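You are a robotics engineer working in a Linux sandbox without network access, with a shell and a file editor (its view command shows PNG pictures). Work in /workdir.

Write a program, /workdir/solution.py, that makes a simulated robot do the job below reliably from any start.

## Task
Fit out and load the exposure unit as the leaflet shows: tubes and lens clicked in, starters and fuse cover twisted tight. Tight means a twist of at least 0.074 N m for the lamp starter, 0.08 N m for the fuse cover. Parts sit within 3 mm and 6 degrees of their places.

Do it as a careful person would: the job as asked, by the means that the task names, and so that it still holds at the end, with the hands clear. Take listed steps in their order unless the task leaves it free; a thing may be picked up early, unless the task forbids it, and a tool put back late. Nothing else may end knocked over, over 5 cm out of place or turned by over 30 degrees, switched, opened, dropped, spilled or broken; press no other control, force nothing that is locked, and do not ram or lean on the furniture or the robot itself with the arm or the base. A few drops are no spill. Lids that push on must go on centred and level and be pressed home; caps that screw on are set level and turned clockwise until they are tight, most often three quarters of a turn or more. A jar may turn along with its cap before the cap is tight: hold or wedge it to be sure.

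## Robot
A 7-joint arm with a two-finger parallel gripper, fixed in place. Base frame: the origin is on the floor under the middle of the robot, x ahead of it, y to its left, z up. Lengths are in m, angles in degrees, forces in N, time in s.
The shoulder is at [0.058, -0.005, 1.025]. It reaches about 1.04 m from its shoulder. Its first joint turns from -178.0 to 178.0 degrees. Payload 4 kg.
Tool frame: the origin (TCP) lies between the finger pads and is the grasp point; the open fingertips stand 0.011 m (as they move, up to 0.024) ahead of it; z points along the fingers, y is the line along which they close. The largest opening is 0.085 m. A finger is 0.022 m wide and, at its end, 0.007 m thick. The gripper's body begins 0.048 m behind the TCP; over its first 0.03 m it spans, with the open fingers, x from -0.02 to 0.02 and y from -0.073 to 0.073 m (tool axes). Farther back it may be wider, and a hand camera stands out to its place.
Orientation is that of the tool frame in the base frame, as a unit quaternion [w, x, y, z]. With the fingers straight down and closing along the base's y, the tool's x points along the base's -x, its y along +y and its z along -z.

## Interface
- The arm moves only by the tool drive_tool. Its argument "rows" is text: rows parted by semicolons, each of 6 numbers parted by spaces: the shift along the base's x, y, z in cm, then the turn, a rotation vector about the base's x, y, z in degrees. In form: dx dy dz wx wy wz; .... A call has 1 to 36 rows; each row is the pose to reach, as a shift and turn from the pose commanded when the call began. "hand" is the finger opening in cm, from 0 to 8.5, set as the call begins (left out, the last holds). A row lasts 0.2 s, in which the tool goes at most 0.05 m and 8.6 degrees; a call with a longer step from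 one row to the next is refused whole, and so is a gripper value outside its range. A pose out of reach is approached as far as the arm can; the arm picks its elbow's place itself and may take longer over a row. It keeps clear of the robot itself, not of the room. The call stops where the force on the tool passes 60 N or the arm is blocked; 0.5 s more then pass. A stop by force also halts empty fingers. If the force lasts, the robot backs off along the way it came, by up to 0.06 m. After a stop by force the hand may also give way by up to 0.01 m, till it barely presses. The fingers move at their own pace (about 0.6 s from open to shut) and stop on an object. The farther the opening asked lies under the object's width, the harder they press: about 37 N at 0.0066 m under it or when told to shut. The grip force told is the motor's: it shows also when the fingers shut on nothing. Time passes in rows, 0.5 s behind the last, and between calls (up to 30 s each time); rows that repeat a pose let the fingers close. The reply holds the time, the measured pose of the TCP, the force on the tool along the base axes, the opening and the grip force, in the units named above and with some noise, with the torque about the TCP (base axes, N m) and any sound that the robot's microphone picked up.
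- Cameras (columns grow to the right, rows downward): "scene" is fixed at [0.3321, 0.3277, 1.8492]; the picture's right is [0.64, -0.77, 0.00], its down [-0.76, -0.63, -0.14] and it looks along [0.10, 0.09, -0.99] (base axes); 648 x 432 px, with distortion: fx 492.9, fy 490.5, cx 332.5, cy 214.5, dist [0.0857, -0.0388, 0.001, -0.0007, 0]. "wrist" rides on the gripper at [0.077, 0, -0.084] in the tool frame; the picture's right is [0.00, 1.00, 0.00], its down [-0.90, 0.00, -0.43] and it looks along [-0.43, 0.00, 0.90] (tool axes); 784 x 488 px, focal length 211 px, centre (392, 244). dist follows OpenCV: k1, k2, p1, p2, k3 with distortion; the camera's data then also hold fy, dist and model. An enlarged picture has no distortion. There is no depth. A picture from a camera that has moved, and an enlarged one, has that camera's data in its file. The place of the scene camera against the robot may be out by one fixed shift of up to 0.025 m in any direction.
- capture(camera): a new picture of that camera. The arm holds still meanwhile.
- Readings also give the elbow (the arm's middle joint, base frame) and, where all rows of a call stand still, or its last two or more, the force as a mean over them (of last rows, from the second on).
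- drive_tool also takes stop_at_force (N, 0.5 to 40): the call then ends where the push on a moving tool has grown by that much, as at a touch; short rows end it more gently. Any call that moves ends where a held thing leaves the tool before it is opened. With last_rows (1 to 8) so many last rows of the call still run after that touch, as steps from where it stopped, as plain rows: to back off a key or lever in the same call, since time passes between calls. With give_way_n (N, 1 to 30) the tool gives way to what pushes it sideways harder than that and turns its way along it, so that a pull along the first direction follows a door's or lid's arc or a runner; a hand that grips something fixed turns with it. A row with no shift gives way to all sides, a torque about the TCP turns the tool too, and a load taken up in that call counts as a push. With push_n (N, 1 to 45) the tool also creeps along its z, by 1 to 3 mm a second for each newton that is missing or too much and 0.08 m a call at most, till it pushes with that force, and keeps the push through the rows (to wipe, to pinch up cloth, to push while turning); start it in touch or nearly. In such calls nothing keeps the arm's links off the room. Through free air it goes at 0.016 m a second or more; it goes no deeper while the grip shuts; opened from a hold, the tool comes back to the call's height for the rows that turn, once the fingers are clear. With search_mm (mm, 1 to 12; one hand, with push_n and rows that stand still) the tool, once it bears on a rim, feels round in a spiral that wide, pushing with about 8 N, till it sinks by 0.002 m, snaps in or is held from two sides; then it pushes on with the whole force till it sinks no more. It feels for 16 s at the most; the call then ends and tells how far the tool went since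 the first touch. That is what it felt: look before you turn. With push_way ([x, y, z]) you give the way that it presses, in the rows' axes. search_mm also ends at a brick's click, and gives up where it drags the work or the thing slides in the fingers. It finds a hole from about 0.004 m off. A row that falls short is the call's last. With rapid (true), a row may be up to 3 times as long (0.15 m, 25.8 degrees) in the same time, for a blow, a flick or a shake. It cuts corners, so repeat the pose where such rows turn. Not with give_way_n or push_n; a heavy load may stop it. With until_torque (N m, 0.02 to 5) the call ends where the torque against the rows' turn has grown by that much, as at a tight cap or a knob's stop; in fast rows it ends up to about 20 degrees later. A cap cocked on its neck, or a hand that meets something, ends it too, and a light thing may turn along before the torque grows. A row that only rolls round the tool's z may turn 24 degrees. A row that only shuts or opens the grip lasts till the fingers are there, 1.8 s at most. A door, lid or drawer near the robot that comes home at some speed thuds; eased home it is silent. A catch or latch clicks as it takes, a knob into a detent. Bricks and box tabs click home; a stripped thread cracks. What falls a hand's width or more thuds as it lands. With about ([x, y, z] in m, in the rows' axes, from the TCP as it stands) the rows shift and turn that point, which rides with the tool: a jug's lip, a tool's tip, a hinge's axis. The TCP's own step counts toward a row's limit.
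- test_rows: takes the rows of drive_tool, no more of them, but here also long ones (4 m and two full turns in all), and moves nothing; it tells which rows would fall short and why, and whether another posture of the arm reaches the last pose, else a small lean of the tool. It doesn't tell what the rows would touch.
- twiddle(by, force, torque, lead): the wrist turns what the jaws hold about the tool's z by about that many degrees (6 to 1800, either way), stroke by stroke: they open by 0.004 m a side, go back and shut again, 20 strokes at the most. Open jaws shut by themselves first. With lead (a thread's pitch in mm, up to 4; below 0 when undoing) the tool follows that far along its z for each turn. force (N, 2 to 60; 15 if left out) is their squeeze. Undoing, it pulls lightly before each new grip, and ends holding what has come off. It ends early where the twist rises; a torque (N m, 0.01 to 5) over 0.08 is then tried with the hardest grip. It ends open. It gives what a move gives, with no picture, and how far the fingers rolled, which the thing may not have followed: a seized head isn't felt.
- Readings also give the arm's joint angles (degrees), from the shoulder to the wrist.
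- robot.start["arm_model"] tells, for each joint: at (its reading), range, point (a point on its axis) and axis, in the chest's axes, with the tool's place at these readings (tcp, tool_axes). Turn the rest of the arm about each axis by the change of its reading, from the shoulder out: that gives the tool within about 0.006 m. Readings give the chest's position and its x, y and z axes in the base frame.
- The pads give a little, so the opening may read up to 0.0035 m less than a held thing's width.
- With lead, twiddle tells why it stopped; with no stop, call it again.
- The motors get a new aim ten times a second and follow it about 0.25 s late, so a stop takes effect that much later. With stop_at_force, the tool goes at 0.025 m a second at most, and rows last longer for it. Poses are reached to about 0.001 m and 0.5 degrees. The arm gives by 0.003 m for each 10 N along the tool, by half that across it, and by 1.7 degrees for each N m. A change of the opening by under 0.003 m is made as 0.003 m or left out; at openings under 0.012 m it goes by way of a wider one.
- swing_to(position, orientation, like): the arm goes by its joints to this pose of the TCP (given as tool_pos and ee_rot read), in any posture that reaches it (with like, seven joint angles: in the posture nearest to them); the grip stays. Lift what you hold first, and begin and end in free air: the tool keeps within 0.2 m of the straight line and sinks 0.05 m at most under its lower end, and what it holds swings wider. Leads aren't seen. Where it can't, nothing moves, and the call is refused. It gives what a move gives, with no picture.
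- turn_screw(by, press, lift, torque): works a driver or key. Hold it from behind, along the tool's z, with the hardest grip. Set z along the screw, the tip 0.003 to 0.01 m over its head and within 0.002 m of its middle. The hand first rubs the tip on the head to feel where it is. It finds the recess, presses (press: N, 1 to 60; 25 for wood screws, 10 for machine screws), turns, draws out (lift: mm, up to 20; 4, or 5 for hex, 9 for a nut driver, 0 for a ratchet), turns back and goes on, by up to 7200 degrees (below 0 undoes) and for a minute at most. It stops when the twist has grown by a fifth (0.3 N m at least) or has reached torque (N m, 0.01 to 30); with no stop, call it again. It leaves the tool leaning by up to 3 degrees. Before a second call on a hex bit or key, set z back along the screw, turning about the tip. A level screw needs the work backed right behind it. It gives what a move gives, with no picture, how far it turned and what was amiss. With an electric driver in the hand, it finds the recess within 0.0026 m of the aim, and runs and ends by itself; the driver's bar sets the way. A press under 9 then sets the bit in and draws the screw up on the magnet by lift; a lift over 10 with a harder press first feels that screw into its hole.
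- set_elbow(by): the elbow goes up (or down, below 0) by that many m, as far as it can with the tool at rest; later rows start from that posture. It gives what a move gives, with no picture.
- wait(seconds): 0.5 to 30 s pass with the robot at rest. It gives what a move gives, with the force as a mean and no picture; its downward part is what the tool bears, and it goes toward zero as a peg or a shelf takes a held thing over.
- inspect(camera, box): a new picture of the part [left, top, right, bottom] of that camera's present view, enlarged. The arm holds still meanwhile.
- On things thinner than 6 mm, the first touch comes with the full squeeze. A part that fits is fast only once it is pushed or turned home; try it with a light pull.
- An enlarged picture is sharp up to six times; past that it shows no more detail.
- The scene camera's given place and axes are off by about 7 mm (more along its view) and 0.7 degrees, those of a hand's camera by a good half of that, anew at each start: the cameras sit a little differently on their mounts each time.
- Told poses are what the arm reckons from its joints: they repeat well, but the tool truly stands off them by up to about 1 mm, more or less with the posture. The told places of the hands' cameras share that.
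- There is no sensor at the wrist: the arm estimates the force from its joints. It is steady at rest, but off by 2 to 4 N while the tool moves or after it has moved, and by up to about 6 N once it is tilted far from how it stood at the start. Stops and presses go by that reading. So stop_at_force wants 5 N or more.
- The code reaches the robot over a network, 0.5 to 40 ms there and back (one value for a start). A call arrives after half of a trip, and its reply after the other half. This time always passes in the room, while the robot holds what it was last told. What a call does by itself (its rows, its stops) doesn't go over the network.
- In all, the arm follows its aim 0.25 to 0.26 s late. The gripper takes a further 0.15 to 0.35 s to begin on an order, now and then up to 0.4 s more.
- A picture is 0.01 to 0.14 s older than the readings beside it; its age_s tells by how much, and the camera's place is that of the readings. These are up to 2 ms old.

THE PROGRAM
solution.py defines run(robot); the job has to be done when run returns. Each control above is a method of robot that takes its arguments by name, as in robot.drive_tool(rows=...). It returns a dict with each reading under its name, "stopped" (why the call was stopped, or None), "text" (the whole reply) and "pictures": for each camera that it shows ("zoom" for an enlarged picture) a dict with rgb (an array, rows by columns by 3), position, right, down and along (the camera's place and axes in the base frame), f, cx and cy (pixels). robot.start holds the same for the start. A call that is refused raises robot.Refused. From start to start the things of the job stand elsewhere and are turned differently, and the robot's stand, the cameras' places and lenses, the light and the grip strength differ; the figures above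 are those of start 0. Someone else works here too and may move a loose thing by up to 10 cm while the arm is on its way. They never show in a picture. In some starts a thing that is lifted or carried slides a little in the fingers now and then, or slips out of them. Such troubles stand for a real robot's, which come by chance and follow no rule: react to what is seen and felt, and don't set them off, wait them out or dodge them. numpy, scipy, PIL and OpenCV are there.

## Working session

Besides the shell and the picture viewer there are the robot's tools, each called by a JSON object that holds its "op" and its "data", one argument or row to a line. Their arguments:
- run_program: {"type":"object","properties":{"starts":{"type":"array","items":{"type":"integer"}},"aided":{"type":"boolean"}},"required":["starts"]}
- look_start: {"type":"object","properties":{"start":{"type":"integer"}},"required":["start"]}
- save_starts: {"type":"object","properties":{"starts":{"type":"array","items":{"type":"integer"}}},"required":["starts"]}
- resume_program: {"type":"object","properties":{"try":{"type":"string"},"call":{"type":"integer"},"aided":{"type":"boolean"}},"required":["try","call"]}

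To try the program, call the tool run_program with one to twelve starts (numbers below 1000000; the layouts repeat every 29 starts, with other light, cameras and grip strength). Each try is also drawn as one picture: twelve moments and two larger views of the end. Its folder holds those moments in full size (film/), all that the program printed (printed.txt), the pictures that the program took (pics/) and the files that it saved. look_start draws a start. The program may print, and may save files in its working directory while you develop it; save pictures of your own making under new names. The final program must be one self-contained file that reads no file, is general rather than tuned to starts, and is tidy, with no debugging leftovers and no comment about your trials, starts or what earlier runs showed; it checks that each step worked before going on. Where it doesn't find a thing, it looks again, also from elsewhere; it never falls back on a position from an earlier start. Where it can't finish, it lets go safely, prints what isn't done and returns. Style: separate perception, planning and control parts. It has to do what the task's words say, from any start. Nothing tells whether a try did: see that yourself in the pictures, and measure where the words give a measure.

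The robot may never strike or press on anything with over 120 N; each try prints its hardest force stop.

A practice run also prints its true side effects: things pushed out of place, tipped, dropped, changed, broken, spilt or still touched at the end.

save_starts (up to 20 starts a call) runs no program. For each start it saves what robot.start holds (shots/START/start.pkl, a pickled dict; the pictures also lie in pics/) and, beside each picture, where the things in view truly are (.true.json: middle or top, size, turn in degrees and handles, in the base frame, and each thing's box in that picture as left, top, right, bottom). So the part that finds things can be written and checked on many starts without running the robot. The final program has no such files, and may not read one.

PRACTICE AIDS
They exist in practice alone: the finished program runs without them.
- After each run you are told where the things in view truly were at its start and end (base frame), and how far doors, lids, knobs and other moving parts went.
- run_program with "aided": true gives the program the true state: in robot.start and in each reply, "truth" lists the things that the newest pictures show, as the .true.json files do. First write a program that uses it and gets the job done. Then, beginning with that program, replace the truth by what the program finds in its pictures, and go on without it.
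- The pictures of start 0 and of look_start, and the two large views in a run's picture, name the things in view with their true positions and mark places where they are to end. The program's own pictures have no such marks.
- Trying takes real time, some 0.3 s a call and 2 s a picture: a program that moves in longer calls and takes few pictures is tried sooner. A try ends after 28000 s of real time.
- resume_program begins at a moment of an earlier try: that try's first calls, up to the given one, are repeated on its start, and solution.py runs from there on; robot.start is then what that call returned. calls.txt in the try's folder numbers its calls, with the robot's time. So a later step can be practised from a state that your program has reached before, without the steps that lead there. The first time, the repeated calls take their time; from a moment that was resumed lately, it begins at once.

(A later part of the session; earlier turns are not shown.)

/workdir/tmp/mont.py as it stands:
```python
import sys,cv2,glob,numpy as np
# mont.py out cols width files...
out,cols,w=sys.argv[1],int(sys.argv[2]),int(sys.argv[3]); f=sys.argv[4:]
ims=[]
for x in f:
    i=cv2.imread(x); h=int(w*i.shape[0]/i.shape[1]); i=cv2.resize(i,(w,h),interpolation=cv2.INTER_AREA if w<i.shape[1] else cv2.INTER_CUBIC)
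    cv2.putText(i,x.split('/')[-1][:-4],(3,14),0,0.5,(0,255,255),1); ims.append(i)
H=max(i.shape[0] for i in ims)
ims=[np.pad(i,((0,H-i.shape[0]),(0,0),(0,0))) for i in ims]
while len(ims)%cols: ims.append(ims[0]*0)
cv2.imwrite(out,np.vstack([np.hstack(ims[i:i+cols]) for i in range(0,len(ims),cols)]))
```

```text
start 63: the program ran to its end; ended at 63 s after 40 calls; force stops 0; side effects: none; picture: runs/013_start63/film.png
truly, at the start (base frame, m): ring weight middle [0.169, 0.605, 0.76], turned 42.0 degrees; ring weight middle [0.079, 0.641, 0.76], turned -134.0 degrees; cartridge fuse middle [0.111, 0.596, 0.759], turned -83.0 degrees; glass top middle [0.328, 0.703, 0.768], turned -45.0 degrees; coated screen middle [0.757, 0.298, 0.765], turned -45.0 degrees; pressure pad middle [0.704, 0.091, 0.789], turned 153.0 degrees; lamp tube middle [0.376, 0.44, 0.764], turned -45.0 degrees; lamp tube middle [0.496, 0.319, 0.764], turned -45.0 degrees; lamp tube middle [0.343, 0.406, 0.764], turned -45.0 degrees; lamp tube middle [0.391, 0.308, 0.748], turned 137.0 degrees; lamp starter middle [0.491, 0.203, 0.75], turned -138.0 degrees; lamp starter middle [0.589, 0.199, 0.763], turned 125.0 degrees; lamp starter middle [0.482, 0.261, 0.763], turned 27.0 degrees; lamp starter middle [0.415, 0.354, 0.763], turned 68.0 degrees; fuse cover middle [0.2, 0.52, 0.767], turned -51.0 degrees; pilot lens middle [0.269, 0.522, 0.762], turned 156.0 degrees
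truly, at the end (base frame, m): ring weight middle [0.169, 0.605, 0.76], turned 42.0 degrees; glass top middle [0.328, 0.703, 0.768], turned -45.0 degrees; coated screen middle [0.757, 0.298, 0.765], turned -45.0 degrees; pressure pad middle [0.704, 0.091, 0.789], turned 153.0 degrees; lamp tube middle [0.376, 0.44, 0.764], turned -45.0 degrees; lamp tube middle [0.496, 0.319, 0.764], turned -45.0 degrees; lamp tube middle [0.343, 0.406, 0.764], turned -45.0 degrees; lamp tube middle [0.391, 0.308, 0.748], turned 137.0 degrees; lamp starter middle [0.491, 0.203, 0.75], turned -138.0 degrees; lamp starter middle [0.589, 0.199, 0.763], turned 125.0 degrees; lamp starter middle [0.482, 0.261, 0.763], turned 27.0 degrees; lamp starter middle [0.415, 0.354, 0.763], turned 68.0 degrees; fuse cover middle [0.2, 0.52, 0.767], turned -51.0 degrees; pilot lens middle [0.269, 0.522, 0.762], turned 156.0 degrees; red t-shirt middle [1.023, -0.019, 0.766], its own corners (two of the hem, then the upper outer ends) [[1.03, -0.037, 0.741], [1.048, 0.028, 0.741], [1.058, 0.069, 0.745], [1.019, -0.118, 0.741]], the middle of its top edge [1.104, 0.062, 0.741], 24% lying open
    #27 t49 [-426.9 -257.5  191.8] F [-1.   0.5  1. ] T [-0.07, -0.18, -0.13] w85.3 g0 [106  52  17  45  -2  85 -50]
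      #28 pic 14
      #29 t51 [-451.4  -87.9  187.7] F [ 0.3  0.4 -0.4] T [-0.08, -0.04, 0.0] w85.3 g0 [ 88  54   9  46 -11  57 -35]
      #30 pic 15
      #31 t54 [-231.1  -77.7  192.3] F [-0.4  1.  -0.9] T [-0.2, -0.22, -0.08] w85.3 g0 [ 81  52  15  46   0  80 -28]
      #32 pic 16
      #33 t56 [-35.4 -77.7 192.1] F [-0.6 -0.2 -0.2] T [-0.01, -0.24, -0.06] w85.3 g0 [ 67  40  16  70  -1  64 -10]
      #34 pic 17
      #35 t58 [160.6 -77.9 191.9] F [0.8 0.6 0.6] T [-0.04, 0.02, -0.15] w85.3 g0 [46 38 14 73 -2 60 10]
      #36 pic 18
      #37 t61 [356.6 -77.7 191.8] F [0.3 0.6 0.5] T [-0.11, -0.08, -0.13] w85.3 g0 [25 45 13 59 -6 65 30]
      #38 pic 19
      #39 t63 [578.6 -77.7 199.8] F [-0.7  0.8 -0.1] T [-0.03, -0.27, -0.29] w85.3 g0 [14 59 18 35  0 65 37]
      #40 pic 20
* [16] survey 
   <screen [334.8  42.2  16.6] ax (np.float64(0.2), -0.0) s0.59 err [1.3 8.5 3.2] true tilt 0 yaw 0>
   <pressure pad [ 445.4 -150.7   40.1] ax (np.float64(0.8), 17.4) s0.82 err [ 1.5 -1.5  2.9] true tilt 0 yaw -162>
   <lamp tube [ -33.8 -140.1   15.6] ax [ 1.    0.02 -0.03] s0.75 err [ 1.2 -1.8  2.7] true tilt 4 yaw 0>
   <lamp tube [ -34.7 -186.8   11.8] ax [-1.    0.   -0.01] s0.73 err [-0.9 -1.1 -1.1] true tilt 4 yaw 0>
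   <lamp tube [ 136.1 -137.8   14.8] ax [ 1.    0.   -0.01] s0.71 err [ 0.6 -0.2  2.1] true tilt 4 yaw 0>
   <lamp tube [  69.5 -219.9   -0.5] ax [1.   0.03 0.01] s0.70 err [-0.1  0.2  2.7] true tilt 9 yaw -178>
   <ring weight [-297.  -170.6   13.2] ax [-0.02 -0.08  1.  ] s0.77 err [ 0.7 -0.4  3.8] true tilt 0 yaw 87>
   <ring weight [-387.1 -208.9   11.2] ax [0. 0. 1.] s0.73 err [-0.6  0.2  1.7] true tilt 0 yaw -89>
   <starter [ 215.  -221.9    2.2] ax [ 1.   -0.05  0.01] s0.79 err [0.3 0.6 3.7] true tilt 90 yaw -93>
   <starter [  53.4 -171.1   14.2] ax [-0.92 -0.4  -0.  ] s0.76 err [-0.3 -0.3  2.4] true tilt 90 yaw 113>
   <starter [ 286.8 -155.7   15.3] ax [0.18 0.98 0.01] s0.74 err [ 0.5 -0.2  3.9] true tilt 90 yaw 170>
   <starter [ 168.1 -188.    15.1] ax [-0.95  0.31 -0.01] s0.68 err [1.1 0.3 3.5] true tilt 90 yaw 72>
   <pilot lens [-168.2 -158.    12.1] ax [ 0.16 -0.12  0.98] s0.63 err [ 0.2 -0.9  1. ] true tilt 0 yaw -159>
   <fuse cover [-216.2 -207.5   18.2] ax [ 0. -0.  1.] s0.73 err [-0.8  0.2  2. ] true tilt 0 yaw -6>
   <fuse [-332.7 -217.9   10.9] ax [-0.  0.  1.] s0.68 err [-0.7 -0.   2.5] true tilt 0 yaw -38>

start 64: the program ran to its end; ended at 64 s after 40 calls; force stops 0; side effects: none; picture: runs/013_start64/film.png
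truly, at the start (base frame, m): ring weight middle [0.231, 0.563, 0.76], turned -45.0 degrees; ring weight middle [0.175, 0.691, 0.758], turned 141.0 degrees; cartridge fuse middle [0.387, 0.518, 0.771], turned 23.0 degrees; glass top middle [0.363, 0.668, 0.768], turned -45.0 degrees; coated screen middle [0.793, 0.262, 0.765], turned -45.0 degrees; pressure pad middle [0.764, -0.012, 0.788], turned 138.0 degrees; lamp tube middle [0.411, 0.404, 0.764], turned -45.0 degrees; lamp tube middle [0.531, 0.284, 0.764], turned -45.0 degrees; lamp tube middle [0.378, 0.371, 0.764], turned -45.0 degrees; lamp tube middle [0.498, 0.251, 0.764], turned -45.0 degrees; lamp starter middle [0.624, 0.111, 0.762], turned 25.0 degrees; lamp starter middle [0.653, 0.25, 0.762], turned -8.0 degrees; lamp starter middle [0.585, 0.162, 0.763], turned -14.0 degrees; lamp starter middle [0.822, 0.142, 0.763], turned 98.0 degrees; fuse cover middle [0.238, 0.489, 0.767], turned -29.0 degrees; pilot lens middle [0.328, 0.485, 0.762], turned -70.0 degrees
truly, at the end (base frame, m): ring weight middle [0.231, 0.563, 0.76], turned -45.0 degrees; ring weight middle [0.175, 0.691, 0.758], turned 141.0 degrees; cartridge fuse middle [0.387, 0.518, 0.771], turned 23.0 degrees; glass top middle [0.363, 0.668, 0.768], turned -45.0 degrees; coated screen middle [0.793, 0.262, 0.765], turned -45.0 degrees; pressure pad middle [0.764, -0.012, 0.788], turned 138.0 degrees; lamp tube middle [0.411, 0.404, 0.764], turned -45.0 degrees; lamp tube middle [0.531, 0.284, 0.764], turned -45.0 degrees; lamp tube middle [0.378, 0.371, 0.764], turned -45.0 degrees; lamp tube middle [0.498, 0.251, 0.764], turned -45.0 degrees; lamp starter middle [0.624, 0.111, 0.762], turned 25.0 degrees; lamp starter middle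 [0.653, 0.25, 0.762], turned -8.0 degrees; lamp starter middle [0.585, 0.162, 0.763], turned -14.0 degrees; lamp starter middle [0.822, 0.142, 0.763], turned 98.0 degrees; fuse cover middle [0.238, 0.489, 0.767], turned -29.0 degrees; pilot lens middle [0.328, 0.485, 0.762], turned -70.0 degrees
.23  -0.32  -0.64] [0.26 0.24 0.26 0.19 0.15 0.25]
      #17 t37 [ 549.6 -261.8  179.4] F [-1.  -1.4  0.8] T [0.2, -0.13, -0.02] w85.3 g0 [ -4  50  13  55 -13  65  60]
      #18 pic 9
      #19 t40 [ 353.6 -261.9  179.1] F [-0.7 -1.6  0.2] T [0.24, -0.07, 0.05] w85.3 g0 [ 15  31  16  92 -10  47  49]
      #20 pic 10
      #21 t42 [ 158.  -261.3  179.4] F [-0.7 -1.4  0.1] T [0.18, -0.13, -0.03] w85.3 g0 [ 43  20  19 110  -2  40  22]
      #22 pic 11
      #23 t44 [ -37.6 -261.8  179.6] F [ 0.2 -2.4  0.2] T [0.4, -0.11, 0.04] w85.3 g0 [ 71  19  18 112   6  44 -14]
      #24 pic 12
      #25 t47 [-233.1 -261.9  178.8] F [ 0.6 -2.2 -0.4] T [0.35, 0.03, 0.04] w85.3 g0 [ 93  29  16  96   5  54 -37]
      #26 pic 13
      #27 t49 [-428.7 -261.5  179.3] F [ 1.1 -3.   0. ] T [0.47, 0.11, 0.13] w85.3 g0 [104  46  15  63   2  73 -49]
      #28 pic 14
      #29 t52 [-489.   -81.7  191.1] F [-0.8 -1.3 -1.2] T [0.32, -0.06, -0.03] w85.3 g0 [ 78  55  -2  46 -18  58 -26]
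      #30 pic 15
      #31 t54 [-232.7  -82.1  179.5] F [ 0.  -0.6  0. ] T [0.09, -0.02, 0.02] w85.3 g0 [ 78  48  14  59   1  70 -24]
      #32 pic 16
      #33 t57 [-37.2 -81.6 179.3] F [-1.2 -1.7 -0.1] T [0.15, -0.09, -0.02] w85.3 g0 [60 40 13 75  2 58 -6]
      #34 pic 17
      #35 t59 [158.3 -81.7 179.1] F [ 0.6 -0.5  1.4] T [0.03, 0.22, -0.02] w85.3 g0 [39 40 10 74  0 56 14]
      #36 pic 18
      #37 t61 [354.1 -81.8 179.4] F [ 0.7 -0.7 -0.4] T [0.04, 0.11, -0.06] w85.3 g0 [19 50  8 53 -4 65 32]
      #38 pic 19
      #39 t64 [548.8 -88.4 173.7] F [-1.7 -0.2  0. ] T [0.05, -0.25, -0.18] w85.3 g0 [ 4 60  6 36 -5 60 45]
      #40 pic 20
* [23] survey 
   <lamp tube [ 143.3 -135.9    7.7] ax [ 1.  0. -0.] s0.59 err [ 10.9   6.1 -17.3] true tilt 4 yaw -0>
   <lamp tube [ -35.7 -137.9   15.3] ax [-0.99  0.04 -0.12] s0.59 err [  1.6   3.1 -10. ] true tilt 4 yaw -0>
   <lamp tube [ 144.3 -188.9   12.6] ax [-0.99  0.01  0.11] s0.54 err [ 12.1  -0.3 -12.4] true tilt 4 yaw -0>
   <lamp tube [ -40.6 -187.9   10. ] ax [-1.   -0.   -0.03] s0.51 err [ -3.1  -0.2 -15.2] true tilt 4 yaw -0>
   <ring weight [-272.8 -153.4   23.3] ax [ 0.16 -0.11  0.98] s0.67 err [4.3 1.1 1.7] true tilt 0 yaw -0>
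   <starter [ 260.9 -191.4   26.7] ax [-0.51  0.86  0.01] s0.78 err [ 4.4 -0.6  2.8] true tilt 90 yaw 31>
   <pilot lens [656.8  -7.7  -0.4] ax [-0.75 -0.48 -0.45] s0.56 err [810.1 134.1 -23.9] true tilt 0 yaw -25>
   <fuse cover [-165.4 -268.6    1.5] ax [-0.   -0.98  0.2 ] s0.46 err [ 54.6 -66.3 -27. ] true tilt 0 yaw 16>

start 65: the program ran to its end; ended at 64 s after 40 calls; force stops 0; side effects: none; picture: runs/013_start65/film.png
truly, at the start (base frame, m): ring weight middle [0.16, 0.492, 0.76], turned -45.0 degrees; ring weight middle [0.08, 0.561, 0.76], turned -101.0 degrees; cartridge fuse middle [0.309, 0.252, 0.759], turned -147.0 degrees; glass top middle [0.293, 0.597, 0.768], turned -45.0 degrees; coated screen middle [0.722, 0.192, 0.765], turned -45.0 degrees; pressure pad middle [0.749, -0.013, 0.789], turned 44.0 degrees; lamp tube middle [0.341, 0.333, 0.764], turned -45.0 degrees; lamp tube middle [0.461, 0.213, 0.764], turned -45.0 degrees; lamp tube middle [0.307, 0.3, 0.764], turned -45.0 degrees; lamp tube middle [0.428, 0.18, 0.764], turned -45.0 degrees; lamp starter middle [0.638, 0.041, 0.763], turned 94.0 degrees; lamp starter middle [0.655, 0.094, 0.763], turned -16.0 degrees; lamp starter middle [0.609, 0.153, 0.763], turned 107.0 degrees; lamp starter middle [0.508, 0.05, 0.757], turned -113.0 degrees; fuse cover middle [0.199, 0.392, 0.767], turned -45.0 degrees; pilot lens middle [0.235, 0.441, 0.762], turned 30.0 degrees
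truly, at the end (base frame, m): ring weight middle [0.16, 0.492, 0.76], turned -45.0 degrees; ring weight middle [0.08, 0.561, 0.76], turned -101.0 degrees; cartridge fuse middle [0.309, 0.252, 0.759], turned -147.0 degrees; glass top middle [0.293, 0.597, 0.768], turned -45.0 degrees; coated screen middle [0.722, 0.192, 0.765], turned -45.0 degrees; pressure pad middle [0.749, -0.013, 0.789], turned 44.0 degrees; lamp tube middle [0.341, 0.333, 0.764], turned -45.0 degrees; lamp tube middle [0.461, 0.213, 0.764], turned -45.0 degrees; lamp tube middle [0.307, 0.3, 0.764], turned -45.0 degrees; lamp tube middle [0.428, 0.18, 0.764], turned -45.0 degrees; lamp starter middle [0.638, 0.041, 0.763], turned 94.0 degrees; lamp starter middle [0.655, 0.094, 0.763], turned -16.0 degrees; lamp starter middle [0.609, 0.153, 0.763], turned 107.0 degrees; lamp starter middle [0.508, 0.05, 0.757], turned -113.0 degrees; fuse cover middle [0.199, 0.392, 0.767], turned -45.0 degrees; pilot lens middle [0.235, 0.441, 0.762], turned 30.0 degrees
50]
      #26 pic 13
      #27 t50 [-424.8 -256.6  205.3] F [ 0.3  1.7 -1. ] T [-0.28, -0.01, 0.0] w85.1 g0 [101  37  -8  72  16  75 -67]
      #28 pic 14
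      #29 t52 [-448.6  -76.4  204.4] F [-1.2 -0.7 -0.2] T [0.06, -0.13, 0.05] w85.1 g0 [ 82  46 -12  55   9  68 -47]
      #30 pic 15
      #31 t54 [-228.7  -76.7  205.1] F [-0.5 -0.6  1.2] T [-0.03, 0.05, 0.01] w85.1 g0 [ 72  35  -7  77  17  67 -39]
      #32 pic 16
      #33 t57 [-33.1 -77.  205.5] F [ 0.6  0.  -0.1] T [-0.11, -0.03, -0.05] w85.1 g0 [ 51  26  -6  92  15  56 -19]
      #34 pic 17
      #35 t59 [162.7 -76.4 205.2] F [-0.7  0.1  0.7] T [-0.15, -0.07, -0.04] w85.1 g0 [27 26 -6 91 11 53  8]
      #36 pic 18
      #37 t62 [358.5 -76.8 205. ] F [-2.1  0.6  0. ] T [-0.17, -0.22, 0.0] w85.1 g0 [ 7 37 -6 72  7 59 31]
      #38 pic 19
      #39 t64 [576.8 -76.9 213. ] F [ 0.2  2.  -0.6] T [-0.44, -0.07, -0.04] w85.1 g0 [ 0 50  0 50 14 56 39]
      #40 pic 20
* [13] survey 
   <screen [335.9  30.9  13. ] ax (np.float64(0.0), -0.0) s0.85 err [ 0.9 -0.  -0.7] true tilt 0 yaw 0>
   <pressure pad [500.9 -94.7  37. ] ax (np.float64(0.0), -1.0) s0.73 err [ 1.2 -0.5 -0.6] true tilt 0 yaw 89>
   <lamp tube [ -33.7 -186.2   10.9] ax [1.   0.01 0.02] s0.80 err [ 0.2  1.5 -2.1] true tilt 4 yaw 0>
   <lamp tube [ 136.5 -185.8   11. ] ax [ 1.   -0.    0.01] s0.79 err [-0.   0.5 -1.9] true tilt 4 yaw 0>
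   <lamp tube [ -33.3 -139.4   11.8] ax [ 1.    0.02 -0.02] s0.78 err [-0.   1.  -1.2] true tilt 4 yaw 0>
   <lamp tube [ 136.5 -138.4   11.4] ax [1.   0.   0.01] s0.77 err [ 0.2  1.2 -1.4] true tilt 4 yaw 0>
   <ring weight [-273.5 -156.     8. ] ax [0. 0. 1.] s0.93 err [ 0.2  0.9 -1.1] true tilt 0 yaw 0>
   <ring weight [ 417.  -251.4   15.6] ax [-0.01  0.99 -0.17] s0.51 err [690.7 -94.5   6.4] true tilt 0 yaw 0>
   <starter [ 285.8 -220.5    5.2] ax [0.15 0.84 0.53] s0.92 err [ 0.6  0.5 -0.6] true tilt 59 yaw -68>
   <starter [ 383.6 -134.    10.5] ax [-0.56 -0.83  0.  ] s0.90 err [ 0.5  1.1 -1.2] true tilt 90 yaw 139>
   <starter [283.5 -75.9  10.5] ax [ 0.53  0.85 -0.  ] s0.83 err [ 0.3  0.9 -1.3] true tilt 90 yaw 152>
   <starter [358.6 -84.5  10.5] ax [ 0.31 -0.95 -0.  ] s0.81 err [ 1.2  1.2 -1.2] true tilt 90 yaw 29>
   <pilot lens [-183.8 -138.2   10. ] ax [0. 0. 1.] s0.79 err [ 0.9  1.4 -1.1] true tilt 0 yaw 75>
   <fuse cover [-174.7 -198.4   15. ] ax [0. 0. 1.] s0.80 err [ 0.5  1.2 -1.1] true tilt 0 yaw 0>
   <fuse [   1.3 -218.2    7. ] ax [0. 0. 1.] s0.75 err [-0.3  1.9 -1. ] true tilt 0 yaw -102>

start 66: the program ran to its end; ended at 68 s after 41 calls; force stops 0; side effects: none; picture: runs/013_start66/film.png
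truly, at the start (base frame, m): ring weight middle [0.108, 0.386, 0.758], turned 170.0 degrees; ring weight middle [0.051, 0.577, 0.756], turned -110.0 degrees; cartridge fuse middle [0.155, 0.32, 0.745], turned -46.0 degrees; glass top middle [0.257, 0.561, 0.768], turned -45.0 degrees; coated screen middle [0.765, 0.18, 0.765], turned 119.0 degrees; pressure pad middle [0.642, -0.04, 0.789], turned 136.0 degrees; lamp tube middle [0.305, 0.298, 0.764], turned -45.0 degrees; lamp tube middle [0.425, 0.178, 0.764], turned -45.0 degrees; lamp tube middle [0.272, 0.265, 0.764], turned -45.0 degrees; lamp tube middle [0.392, 0.145, 0.764], turned -45.0 degrees; lamp starter middle [0.542, 0.118, 0.763], turned 56.0 degrees; lamp starter middle [0.544, -0.014, 0.763], turned 30.0 degrees; lamp starter middle [0.566, 0.083, 0.763], turned 48.0 degrees; lamp starter middle [0.483, -0.011, 0.75], turned -153.0 degrees; fuse cover middle [0.085, 0.62, 0.754], turned -129.0 degrees; pilot lens middle [0.195, 0.419, 0.762], turned 116.0 degrees
truly, at the end (base frame, m): ring weight middle [0.108, 0.386, 0.758], turned 170.0 degrees; ring weight middle [0.051, 0.577, 0.756], turned -110.0 degrees; cartridge fuse middle [0.155, 0.32, 0.745], turned -46.0 degrees; glass top middle [0.257, 0.561, 0.768], turned -45.0 degrees; coated screen middle [0.765, 0.18, 0.765], turned 119.0 degrees; pressure pad middle [0.642, -0.04, 0.789], turned 136.0 degrees; lamp tube middle [0.305, 0.298, 0.764], turned -45.0 degrees; lamp tube middle [0.425, 0.178, 0.764], turned -45.0 degrees; lamp tube middle [0.272, 0.265, 0.764], turned -45.0 degrees; lamp tube middle [0.392, 0.145, 0.764], turned -45.0 degrees; lamp starter middle [0.542, 0.118, 0.763], turned 56.0 degrees; lamp starter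 middle [0.544, -0.014, 0.763], turned 30.0 degrees; lamp starter middle [0.566, 0.083, 0.763], turned 48.0 degrees; lamp starter middle [0.483, -0.011, 0.75], turned -153.0 degrees; fuse cover middle [0.085, 0.62, 0.754], turned -129.0 degrees; pilot lens middle [0.195, 0.419, 0.762], turned 116.0 degrees
0 t56 [-425.5  -77.   201.9] F [-0.1  1.   1.4] T [-0.24, -0.1, 0.02] w85.2 g0 [ 88  49 -16  51  24  84 -58]
      #31 pic 15
      #32 t58 [-230.   -76.9  202.3] F [-1.2  0.4 -0.1] T [0.14, -0.37, 0.1] w85.2 g0 [ 69  30 -17  86  23  65 -48]
      #33 pic 16
      #34 t60 [-34.5 -76.5 201.9] F [-0.3  0.7  0. ] T [0.02, -0.11, -0.07] w85.2 g0 [ 45  21 -15 101  20  54 -25]
      #35 pic 17
      #36 t63 [161.7 -76.8 201.8] F [-2.   1.4  0. ] T [-0.15, -0.46, 0.04] w85.2 g0 [ 20  21 -13 100  14  49   5]
      #37 pic 18
      #38 t65 [357.2 -76.4 202.4] F [0.2 0.5 0.9] T [0.02, 0.13, -0.06] w85.2 g0 [  0  32 -12  82  10  55  30]
      #39 pic 19
      #40 t68 [552.7 -76.8 202.5] F [-0.8  1.3  0.2] T [-0.19, -0.22, -0.01] w85.2 g0 [-10  52 -12  43   9  73  48]
      #41 pic 20
* [13] survey 
   <glass top [-251.4   11.     7.6] ax (np.float64(0.7), -0.1) s0.63 err [ 2.9 -1.2 -9.1] true tilt 0 yaw 0>
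   <screen [375.2 101.9  13. ] ax (np.float64(0.0), -15.5) s0.88 err [ 0.9 -0.4 -0.6] true tilt 0 yaw 164>
   <pressure pad [ 443.  -140.1   37. ] ax (np.float64(0.0), 0.9) s0.86 err [-0.   0.1 -0.5] true tilt 0 yaw -179>
   <lamp tube [ 136.5 -139.3   11.3] ax [ 1. -0. -0.] s0.92 err [ 1.   0.4 -1.3] true tilt 4 yaw 0>
   <lamp tube [ -34.  -139.4   12.1] ax [-1.   -0.    0.02] s0.91 err [ 0.2  0.4 -0.5] true tilt 4 yaw 0>
   <lamp tube [ 136.5 -186.5   11.4] ax [ 1. -0.  0.] s0.90 err [ 1.  -0.2 -1.2] true tilt 4 yaw 0>
   <lamp tube [ -34.2 -186.4   11.4] ax [ 1.   -0.    0.01] s0.89 err [ 0.  -0.  -1.1] true tilt 4 yaw 0>
   <ring weight [-235.2 -216.5    6.2] ax [-0.   -0.41  0.91] s0.91 err [ 0.5  0.4 -0.4] true tilt 24 yaw -145>
   <ring weight [-410.4 -122.     4.7] ax [-0.35 -0.    0.94] s0.81 err [0.7 0.2 0. ] true tilt 20 yaw -65>
   <starter [ 356.3 -191.1   11.4] ax [-0.97  0.25 -0.  ] s0.94 err [ 0.9  0.  -0.1] true tilt 90 yaw 75>
   <starter [ 302.4 -107.    10.5] ax [-1.   -0.09  0.  ] s0.93 err [ 0.1  0.  -1. ] true tilt 90 yaw 93>
   <starter [261.4 -99.   10.5] ax [ 0.98  0.18 -0.  ] s0.92 err [ 0.8  0.2 -1. ] true tilt 90 yaw 101>
   <starter [ 310.9 -232.2   -1.5] ax [-0.95  0.31  0.  ] s0.92 err [ 0.7 -0.   0.1] true tilt 90 yaw -108>
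   <pilot lens [-197.3 -131.8   10. ] ax [ 0. -0.  1.] s0.81 err [ 0.3  0.2 -0.6] true tilt 0 yaw 161>
   <fuse cover [-417.3  -68.2    1.7] ax [-0.99 -0.13  0.  ] s0.73 err [ 0.2 -0.4 -1. ] true tilt 90 yaw -84>
   <fuse [-156.5 -231.3   -7.1] ax [0.02 1.   0.  ] s0.82 err [-0.7 -1.  -0.7] true tilt 90 yaw -1>

start 67: the program ran to its end; ended at 73 s after 42 calls; force stops 0; side effects: none; picture: runs/013_start67/film.png
truly, at the start (base frame, m): ring weight middle [0.357, 0.158, 0.76], turned 0.0 degrees; ring weight middle [0.525, 0.304, 0.76], turned 2.0 degrees; cartridge fuse middle [0.415, 0.146, 0.771], turned -99.0 degrees; glass top middle [0.579, 0.165, 0.768], turned -90.0 degrees; coated screen middle [0.596, -0.425, 0.765], turned -90.0 degrees; pressure pad middle [0.405, -0.548, 0.789], turned -112.0 degrees; lamp tube middle [0.427, -0.055, 0.764], turned -90.0 degrees; lamp tube middle [0.427, -0.225, 0.764], turned -90.0 degrees; lamp tube middle [0.38, -0.055, 0.764], turned -90.0 degrees; lamp tube middle [0.38, -0.225, 0.764], turned -90.0 degrees; lamp starter middle [0.464, -0.325, 0.763], turned 17.0 degrees; lamp starter middle [0.328, -0.403, 0.75], turned 172.0 degrees; lamp starter middle [0.38, -0.355, 0.763], turned 140.0 degrees; lamp starter middle [0.545, -0.56, 0.763], turned -52.0 degrees; fuse cover middle [0.434, 0.247, 0.767], turned -120.0 degrees; pilot lens middle [0.441, 0.098, 0.762], turned -42.0 degrees
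truly, at the end (base frame, m): ring weight middle [0.357, 0.158, 0.76], turned 0.0 degrees; ring weight middle [0.525, 0.304, 0.76], turned 2.0 degrees; cartridge fuse middle [0.415, 0.146, 0.771], turned -99.0 degrees; glass top middle [0.579, 0.165, 0.768], turned -90.0 degrees; coated screen middle [0.596, -0.425, 0.765], turned -90.0 degrees; pressure pad middle [0.405, -0.548, 0.789], turned -112.0 degrees; lamp tube middle [0.427, -0.055, 0.764], turned -90.0 degrees; lamp tube middle [0.427, -0.225, 0.764], turned -90.0 degrees; lamp tube middle [0.38, -0.055, 0.764], turned -90.0 degrees; lamp tube middle [0.38, -0.225, 0.764], turned -90.0 degrees; lamp starter middle [0.464, -0.325, 0.763], turned 17.0 degrees; lamp starter middle [0.328, -0.403, 0.75], turned 172.0 degrees; lamp starter middle [0.38, -0.355, 0.763], turned 140.0 degrees; lamp starter middle [0.545, -0.56, 0.763], turned -52.0 degrees; fuse cover middle [0.434, 0.247, 0.767], turned -120.0 degrees; pilot lens middle [0.441, 0.098, 0.762], turned -42.0 degrees

      #30 pic 14
      #31 t61 [-439.7  -70.   192.3] F [1.2 0.2 0.8] T [-0.12, 0.16, -0.13] w85.3 g0 [ 24  37 -32  82  32  62 -65]
      #32 pic 15
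      #33 t63 [-244.3  -70.4  192.5] F [-0.5 -1.1 -0.3] T [0.11, 0.02, -0.09] w85.3 g0 [ -4  24 -37 103  27  49 -45]
      #34 pic 16
      #35 t66 [-48.4 -70.4 192.9] F [0.4 0.2 0.3] T [-0.06, 0.26, -0.14] w85.3 g0 [-37  21 -40 108  19  45 -12]
      #36 pic 17
      #37 t68 [147.1 -70.7 192.6] F [ 0.4 -0.4  0.2] T [0.1, 0.12, -0.04] w85.3 g0 [-59  30 -40  96  17  50  15]
      #38 pic 18
      #39 t70 [342.9 -70.6 192.4] F [-0.1 -1.9 -0.5] T [-0.02, 0.05, 0.04] w85.3 g0 [-67  45 -37  68  20  65  34]
      #40 pic 19
      #41 t73 [575.4 -71.  200.3] F [ 0.  -1.3 -0.9] T [-0.16, 0.16, -0.03] w85.3 g0 [-64  57 -28  42  33  59  43]
      #42 pic 20
* [11] survey 
   <glass top [-252.2   15.1   10.9] ax (np.float64(0.4), 0.1) s0.64 err [ 0.3  0.8 -6.1] true tilt 0 yaw -0>
   <screen [335.7  29.8  13. ] ax (np.float64(0.0), -0.0) s0.90 err [-1.8  0.2 -1. ] true tilt 0 yaw -0>
   <pressure pad [ 458.5 -160.9   37. ] ax (np.float64(0.0), -22.3) s0.94 err [-1.4  0.9 -0.9] true tilt 0 yaw -22>
   <lamp tube [ 135.6 -139.    11.7] ax [-1.  0.  0.] s0.95 err [-1.4 -0.2 -1.2] true tilt 4 yaw -0>
   <lamp tube [ -34.6 -186.3   10.9] ax [1.   0.   0.03] s0.93 err [-1.5 -1.  -1.9] true tilt 4 yaw -0>
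   <lamp tube [ 135.5 -186.3   11.3] ax [1.   0.   0.01] s0.91 err [-1.4 -0.5 -1.6] true tilt 4 yaw -0>
   <lamp tube [ -34.5 -139.2   11. ] ax [ 1.   -0.    0.03] s0.91 err [-1.6 -0.8 -1.9] true tilt 4 yaw -0>
   <ring weight [-392.8  -41.1    8. ] ax [-0. -0.  1.] s0.94 err [-1.1 -1.8 -0.9] true tilt 0 yaw 92>
   <ring weight [-246.  -208.7    8. ] ax [-0. -0.  1.] s0.88 err [ 0.2 -1.  -0.8] true tilt 0 yaw 90>
   <starter [ 314.2 -237.8   -1.5] ax [ 0.99 -0.15 -0.  ] s0.95 err [-0.6  0.6 -0.3] true tilt 90 yaw -98>
   <starter [ 265.6 -185.9   10.5] ax [0.05 1.   0.  ] s0.95 err [-1.3  0.4 -1.3] true tilt 90 yaw -130>
   <starter [ 235.8 -101.6   10.5] ax [1.   0.04 0.  ] s0.94 err [-1.4  0.5 -1.4] true tilt 90 yaw 107>
   <starter [471.1 -21.4  10.5] ax [-0.79  0.62  0.  ] s0.93 err [-1.2  0.4 -1.5] true tilt 90 yaw 38>
   <pilot lens [-186.8 -125.3   11.8] ax [ 0.   -0.01  1.  ] s0.86 err [-0.9 -1.4  0.9] true tilt 0 yaw 48>
   <fuse cover [-335.3 -131.8   15. ] ax [-0. -0.  1.] s0.83 err [-0.4 -1.3 -0.9] true tilt 0 yaw -30>
   <fuse [-234.4 -151.    19. ] ax [-0. -0.  1.] s0.79 err [-0.4 -1.3 -0.9] true tilt 0 yaw -9>

start 68: the program ran to its end; ended at 65 s after 40 calls; force stops 0; side effects: none; picture: runs/013_start68/film.png
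truly, at the start (base frame, m): ring weight middle [0.195, 0.386, 0.76], turned -45.0 degrees; ring weight middle [0.12, 0.413, 0.76], turned -40.0 degrees; cartridge fuse middle [0.305, 0.326, 0.771], turned -45.0 degrees; glass top middle [0.328, 0.491, 0.768], turned -45.0 degrees; coated screen middle [0.757, 0.086, 0.765], turned -45.0 degrees; pressure pad middle [0.742, -0.153, 0.789], turned -119.0 degrees; lamp tube middle [0.376, 0.227, 0.764], turned -45.0 degrees; lamp tube middle [0.496, 0.107, 0.764], turned -45.0 degrees; lamp tube middle [0.343, 0.194, 0.764], turned -45.0 degrees; lamp tube middle [0.463, 0.074, 0.764], turned -45.0 degrees; lamp starter middle [0.619, 0.063, 0.763], turned -34.0 degrees; lamp starter middle [0.632, -0.033, 0.763], turned 60.0 degrees; lamp starter middle [0.533, 0.001, 0.763], turned 43.0 degrees; lamp starter middle [0.566, -0.043, 0.763], turned 83.0 degrees; fuse cover middle [0.164, 0.46, 0.767], turned 155.0 degrees; pilot lens middle [0.24, 0.342, 0.762], turned -45.0 degrees
truly, at the end (base frame, m): ring weight middle [0.195, 0.386, 0.76], turned -45.0 degrees; ring weight middle [0.12, 0.413, 0.76], turned -40.0 degrees; cartridge fuse middle [0.305, 0.326, 0.771], turned -45.0 degrees; glass top middle [0.328, 0.491, 0.768], turned -45.0 degrees; coated screen middle [0.757, 0.086, 0.765], turned -45.0 degrees; pressure pad middle [0.742, -0.153, 0.789], turned -119.0 degrees; lamp tube middle [0.376, 0.227, 0.764], turned -45.0 degrees; lamp tube middle [0.496, 0.107, 0.764], turned -45.0 degrees; lamp tube middle [0.343, 0.194, 0.764], turned -45.0 degrees; lamp starter middle [0.619, 0.063, 0.763], turned -34.0 degrees; lamp starter middle [0.632, -0.033, 0.763], turned 60.0 degrees; lamp starter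 middle [0.533, 0.001, 0.763], turned 43.0 degrees; lamp starter middle [0.566, -0.043, 0.763], turned 83.0 degrees; fuse cover middle [0.164, 0.46, 0.767], turned 155.0 degrees; pilot lens middle [0.24, 0.342, 0.762], turned -45.0 degrees; red t-shirt middle [1.023, -0.231, 0.766], its own corners (two of the hem, then the upper outer ends) [[1.03, -0.249, 0.741], [1.048, -0.184, 0.741], [1.058, -0.143, 0.745], [1.019, -0.33, 0.741]], the middle of its top edge [1.104, -0.15, 0.741], 24% lying open
 106   9  46 -62]
      #28 pic 14
      #29 t53 [-451.2  -74.3  202.3] F [0.5 1.8 1.4] T [-0.32, -0.07, -0.11] w85.2 g0 [ 74  33 -14  82   8  55 -43]
      #30 pic 15
      #31 t55 [-256.1  -74.5  202.6] F [-1.3  0.9 -0.9] T [-0.16, -0.3, -0.15] w85.2 g0 [ 50  22 -14 100   0  48 -18]
      #32 pic 16
      #33 t58 [-60.1 -75.1 202.7] F [-2.   0.8  1. ] T [-0.16, -0.38, -0.06] w85.2 g0 [ 23  21 -13 101  -7  52  13]
      #34 pic 17
      #35 t60 [136.1 -75.6 202.6] F [-0.9  0.4  1.1] T [-0.08, -0.03, 0.01] w85.2 g0 [  4  30 -10  86  -8  62  36]
      #36 pic 18
      #37 t63 [331.7 -75.6 202.1] F [-2.1  0.1  2.1] T [-0.19, -0.34, -0.07] w85.2 g0 [-8 48 -8 52 -6 81 49]
      #38 pic 19
      #39 t65 [575.1 -74.9 210.3] F [-0.9  2.1  3.5] T [-0.16, -0.06, -0.29] w85.2 g0 [-8 59  2 33  7 63 52]
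      #40 pic 20
* [13] survey 
   <glass top [-251.4   10.6    8. ] ax (np.float64(0.8), -0.0) s0.56 err [ 2.7 -1.9 -8.3] true tilt 0 yaw 0>
   <screen [336.   30.4  13. ] ax (np.float64(0.0), -0.0) s0.86 err [ 0.4  0.3 -0.5] true tilt 0 yaw 0>
   <pressure pad [ 494.2 -148.2   38.4] ax (np.float64(0.0), 15.8) s0.73 err [0.  1.1 0.7] true tilt 0 yaw -74>
   <lamp tube [ -33.9 -139.4   12.3] ax [ 1.    0.01 -0.02] s0.89 err [-0.5  0.5 -0.1] true tilt 4 yaw 0>
   <lamp tube [ -34.  -186.4   11.3] ax [ 1.   -0.    0.03] s0.88 err [-0.7  0.2 -1.2] true tilt 4 yaw 0>
   <lamp tube [ 136.1 -186.4   12.6] ax [1. 0. 0.] s0.87 err [-0.3  0.1  0.1] true tilt 4 yaw 0>
   <lamp tube [ 136.  -139.3   12.8] ax [1. 0. 0.] s0.87 err [-0.3  0.5  0.3] true tilt 4 yaw 0>
   <ring weight [-273.5 -155.3    8. ] ax [-0.  0.  1.] s0.96 err [ 0.3  0.5 -0.3] true tilt 0 yaw 0>
   <ring weight [-345.7 -189.3    8. ] ax [-0.  0.  1.] s0.92 err [ 0.2  0.5 -0.3] true tilt 0 yaw 5>
   <starter [254.2 -83.8  11.3] ax [-0.38  0.93 -0.  ] s0.90 err [-0.2  0.  -0.2] true tilt 90 yaw 11>
   <starter [ 292.4 -195.8   10.5] ax [0.99 0.17 0.  ] s0.88 err [ 0.4  0.5 -1.1] true tilt 90 yaw 128>
   <starter [ 237.2 -187.6   10.5] ax [-0.5  -0.87  0.  ] s0.87 err [-0.3  0.9 -1.1] true tilt 90 yaw 88>
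   <starter [ 331.7 -141.5   10.5] ax [-0.79 -0.61 -0.  ] s0.75 err [ 0.2  0.9 -1.1] true tilt 90 yaw 105>
   <pilot lens [-211.2 -155.    10. ] ax [-0.  0.  1.] s0.78 err [-0.4  0.  -0.4] true tilt 0 yaw 0>
   <fuse cover [-347.6 -125.2   15. ] ax [-0.  0.  1.] s0.84 err [ 0.4  0.3 -0.3] true tilt 0 yaw -160>
   <fuse [-256.1  113.3    4.9] ax [1.   0.01 0.  ] s0.56 err [-102.5  233.5  -14.5] true tilt 0 yaw 0>

start 69: the program ran to its end; ended at 63 s after 40 calls; force stops 0; side effects: none; picture: runs/013_start69/film.png
truly, at the start (base frame, m): ring weight middle [0.195, 0.457, 0.76], turned -45.0 degrees; ring weight middle [0.144, 0.538, 0.76], turned 70.0 degrees; cartridge fuse middle [0.223, 0.492, 0.771], turned 18.0 degrees; glass top middle [0.328, 0.561, 0.768], turned -45.0 degrees; coated screen middle [0.757, 0.156, 0.765], turned -45.0 degrees; pressure pad middle [0.697, -0.027, 0.789], turned -45.0 degrees; lamp tube middle [0.376, 0.298, 0.764], turned -45.0 degrees; lamp tube middle [0.496, 0.178, 0.764], turned -45.0 degrees; lamp tube middle [0.286, 0.274, 0.748], turned -45.0 degrees; lamp tube middle [0.417, 0.159, 0.76], turned 141.0 degrees; lamp starter middle [0.595, 0.107, 0.769], turned -45.0 degrees; lamp starter middle [0.619, 0.012, 0.763], turned 44.0 degrees; lamp starter middle [0.648, 0.11, 0.763], turned 132.0 degrees; lamp starter middle [0.817, 0.026, 0.763], turned -100.0 degrees; fuse cover middle [0.209, 0.335, 0.753], turned -48.0 degrees; pilot lens middle [0.35, 0.274, 0.762], turned -164.0 degrees
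truly, at the end (base frame, m): ring weight middle [0.195, 0.457, 0.76], turned -45.0 degrees; ring weight middle [0.144, 0.538, 0.76], turned 70.0 degrees; cartridge fuse middle [0.223, 0.492, 0.771], turned 18.0 degrees; glass top middle [0.328, 0.561, 0.768], turned -45.0 degrees; coated screen middle [0.757, 0.156, 0.765], turned -45.0 degrees; pressure pad middle [0.697, -0.027, 0.789], turned -45.0 degrees; lamp tube middle [0.376, 0.298, 0.764], turned -45.0 degrees; lamp tube middle [0.496, 0.178, 0.764], turned -45.0 degrees; lamp tube middle [0.286, 0.274, 0.748], turned -45.0 degrees; lamp tube middle [0.417, 0.159, 0.76], turned 141.0 degrees; lamp starter middle [0.595, 0.107, 0.769], turned -45.0 degrees; lamp starter middle [0.619, 0.012, 0.763], turned 44.0 degrees; lamp starter middle [0.648, 0.11, 0.763], turned 132.0 degrees; lamp starter middle [0.817, 0.026, 0.763], turned -100.0 degrees; fuse cover middle [0.209, 0.335, 0.753], turned -48.0 degrees; pilot lens middle [0.35, 0.274, 0.762], turned -164.0 degrees
 11
      #23 t44 [ -34.8 -260.1  185.9] F [2.1 1.3 1.3] T [-0.1, 0.26, -0.07] w85.2 g0 [  9   8 -48 125  22  45 -28]
      #24 pic 12
      #25 t47 [-230.3 -259.9  186.2] F [ 0.8  0.5 -1.3] T [-0.18, 0.08, 0.03] w85.2 g0 [ 48  22 -50 111  34  60 -70]
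      #26 pic 13
      #27 t49 [-425.3 -260.1  186.1] F [ 0.9  1.  -1.2] T [-0.13, 0.08, -0.03] w85.2 g0 [ 77  40 -44  82  39  76 -84]
      #28 pic 14
      #29 t51 [-425.2  -80.1  185.7] F [-0.4  0.7 -0.1] T [-0.13, 0.01, -0.11] w85.2 g0 [ 73  54 -40  52  43  86 -61]
      #30 pic 15
      #31 t54 [-230.   -80.4  185.9] F [ 0.5  1.5 -1.4] T [-0.34, 0.17, -0.15] w85.2 g0 [ 47  40 -44  83  41  70 -55]
      #32 pic 16
      #33 t56 [-34.3 -80.3 186.4] F [ 1.8  2.6 -0.4] T [-0.53, 0.19, -0.11] w85.2 g0 [ 19  34 -47  95  40  61 -36]
      #34 pic 17
      #35 t58 [161.7 -80.4 186. ] F [-0.7  2.2 -0.3] T [-0.42, -0.04, -0.24] w85.2 g0 [ -5  37 -48  90  40  59 -11]
      #36 pic 18
      #37 t61 [357.9 -80.5 185.9] F [ 1.5  1.2 -0.3] T [-0.36, 0.27, -0.04] w85.2 g0 [-16  48 -47  68  40  67  14]
      #38 pic 19
      #39 t63 [580.8 -80.4 193.8] F [-1.1  3.5  0.6] T [-0.57, -0.09, -0.26] w85.2 g0 [-15  60 -40  40  51  66  30]
      #40 pic 20
* [22] survey 
   <screen [335.6  37.7  13.2] ax (np.float64(2.9), -0.6) s0.52 err [3.2 0.2 0.5] true tilt 0 yaw 1>
   <pressure pad [ 424.9 -137.7   34. ] ax (np.float64(2.3), -0.0) s0.46 err [ 1.7 -5.4 -2.8] true tilt 0 yaw 1>
   <lamp tube [ -33.1 -139.3   22.1] ax [ 1.    0.   -0.01] s0.70 err [ 0.5  0.4 10.2] true tilt 4 yaw 1>
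   <lamp tube [ 136.9 -134.6   21.8] ax [ 1.    0.   -0.02] s0.66 err [0.8 1.3 9.9] true tilt 4 yaw 1>
   <lamp tube [ -78.6 -220.9    2.2] ax [ 1.   -0.   -0.01] s0.61 err [-0.2  0.5  6.2] true tilt 0 yaw 1>
   <lamp tube [  94.4 -204.6   17.8] ax [ 0.99  0.1  -0.01] s0.55 err [-0.9  1.6  9.8] true tilt 9 yaw -173>
   <ring weight [-273.5 -158.4   18.5] ax [ 0.06 -0.23  0.97] s0.62 err [ 0.1  2.3 10.5] true tilt 0 yaw 1>
   <ring weight [  80.6 -255.9   13.7] ax [-0.02  0.99 -0.17] s0.51 err [354.1 -95.2   5.8] true tilt 0 yaw 1>
   <starter [ 255.4 -110.3   24.5] ax [-0.   -0.01  1.  ] s0.60 err [-0.4  3.2  7.7] true tilt 0 yaw 1>
   <starter [292.  -73.   21.5] ax [-0.03 -0.98  0.17] s0.51 err [ 1.7  0.1 10.7] true tilt 90 yaw 178>
   <pilot lens [646.1  -3.5  -1.2] ax [-0.92 -0.06 -0.38] s0.55 err [680.2 171.6 -11.1] true tilt 0 yaw -118>
   <fuse cover [-175.4 -233.9    8.2] ax [-0.07  0.98 -0.17] s0.58 err [0.3 1.  7.2] true tilt 88 yaw -2>
```

```bash
cd /workdir; for s in $(seq 58 69); do echo $s; grep -h -E "^\* .*(bench|calibrated)" runs/013_start$s/printed.txt; done; ls runs/013_start64 runs/013_start64/pics | head -30; python tmp/mont.py tmp/m.png 3 520 runs/013_start64/pics/00[1-9]*.png runs/013_start64/pics/01[0-6]*.png
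```

```text
58
* [2] bench [531. 554. 745.] yaw -44.00 [0.63 0.75]
* [4] calibrated [534.4 548.7 750.6] yaw -45.10 [-3.31  3.74  5.7   0.05  0.11  0.33] [0.73 0.67 0.68 0.76 0.82 0.78]
59
* [2] bench [497. 509. 730.] yaw -44.00 [0.41 0.62]
* [4] calibrated [498.7 512.4 748.5] yaw -45.43 [ 8.72  2.53 -2.63  0.43 -0.59  0.49] [0.41 0.42 0.48 0.51 0.35 0.5 ]
60
* [2] bench [501. 446. 730.] yaw -45.00 [0.53 0.59]
* [4] calibrated [497.4 440.1 758.9] yaw -43.95 [  2.89   1.36 -16.83  -0.33   0.09  -1.23] [0.21 0.33 0.32 0.29 0.39 0.26]
61
* [2] bench [469. 480. 730.] yaw -45.00 [0.51 0.62]
* [4] calibrated [465.3 479.5 743.1] yaw -44.75 [ 1.71 -0.51 -0.76  0.04 -0.03 -0.82] [0.25 0.29 0.41 0.31 0.38 0.24]
62
* [2] bench [497. 442. 750.] yaw -45.00 [0.67 0.78]
* [4] calibrated [498.4 442.9 751. ] yaw -45.08 [-0.79 -1.36  4.35  0.07  0.24  0.21] [0.72 0.74 0.78 0.82 0.8  0.71]
63
* [2] bench [500. 510. 735.] yaw -44.00 [0.57 0.81]
* [4] calibrated [499.1 512.1 751.1] yaw -45.47 [ 0.85  1.61 -3.82  0.33  0.17  0.61] [0.28 0.39 0.39 0.44 0.24 0.46]
64
* [2] bench [545. 486. 710.] yaw -44.00 [0.42 0.54]
* [4] calibrated [536.7 478.  738.7] yaw -44.68 [  5.36   1.88 -20.17  -0.23  -0.32  -0.64] [0.26 0.24 0.26 0.19 0.15 0.25]
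65
* [2] bench [462. 410. 755.] yaw -45.00 [0.63 0.72]
* [4] calibrated [464.1 408.1 751.1] yaw -45.24 [-2.46 -1.09  8.52  0.22  0.13  0.21] [0.76 0.78 0.78 0.78 0.74 0.79]
66
* [3] bench [430. 371. 750.] yaw -45.00 [0.64 0.72]
* [4] calibrated [428.  372.5 751.4] yaw -45.03 [-0.55 -0.01  5.88  0.2   0.53  0.23] [0.64 0.69 0.71 0.74 0.73 0.76]
67
* [2] bench [564. -88. 740.] yaw -89.00 [0.6  0.62]
* [4] calibrated [565.4 -87.6 751. ] yaw -89.84 [ 1.11  1.74  1.44 -0.1  -0.15 -0.14] [0.68 0.49 0.72 0.79 0.8  0.73]
68
* [2] bench [496. 305. 750.] yaw -44.00 [0.67 0.69]
* [4] calibrated [498.6 302.3 751.6] yaw -45.06 [-0.42  1.6   6.6  -0.    0.05  0.06] [0.61 0.59 0.62 0.68 0.76 0.71]
69
* [2] bench [499. 374. 730.] yaw -44.00 [0.53 0.59]
* [4] calibrated [500.2 370.3 752.2] yaw -46.28 [  0.76   0.6  -10.52  -0.27  -0.21   1.29] [0.28 0.24 0.3  0.36 0.34 0.32]
runs/013_start64:
calls.txt
film
film.png
pics
printed.txt
shots.pkl
solution.py

runs/013_start64/pics:
000_scene.json
000_scene.png
000_wrist.json
000_wrist.png
002_zoom.json
002_zoom.png
005_zoom.json
005_zoom.png
008_zoom.json
008_zoom.png
010_zoom.json
010_zoom.png
013_zoom.json
013_zoom.png
015_zoom.json
015_zoom.png
018_zoom.json
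018_zoom.png
020_zoom.json
020_zoom.png
```

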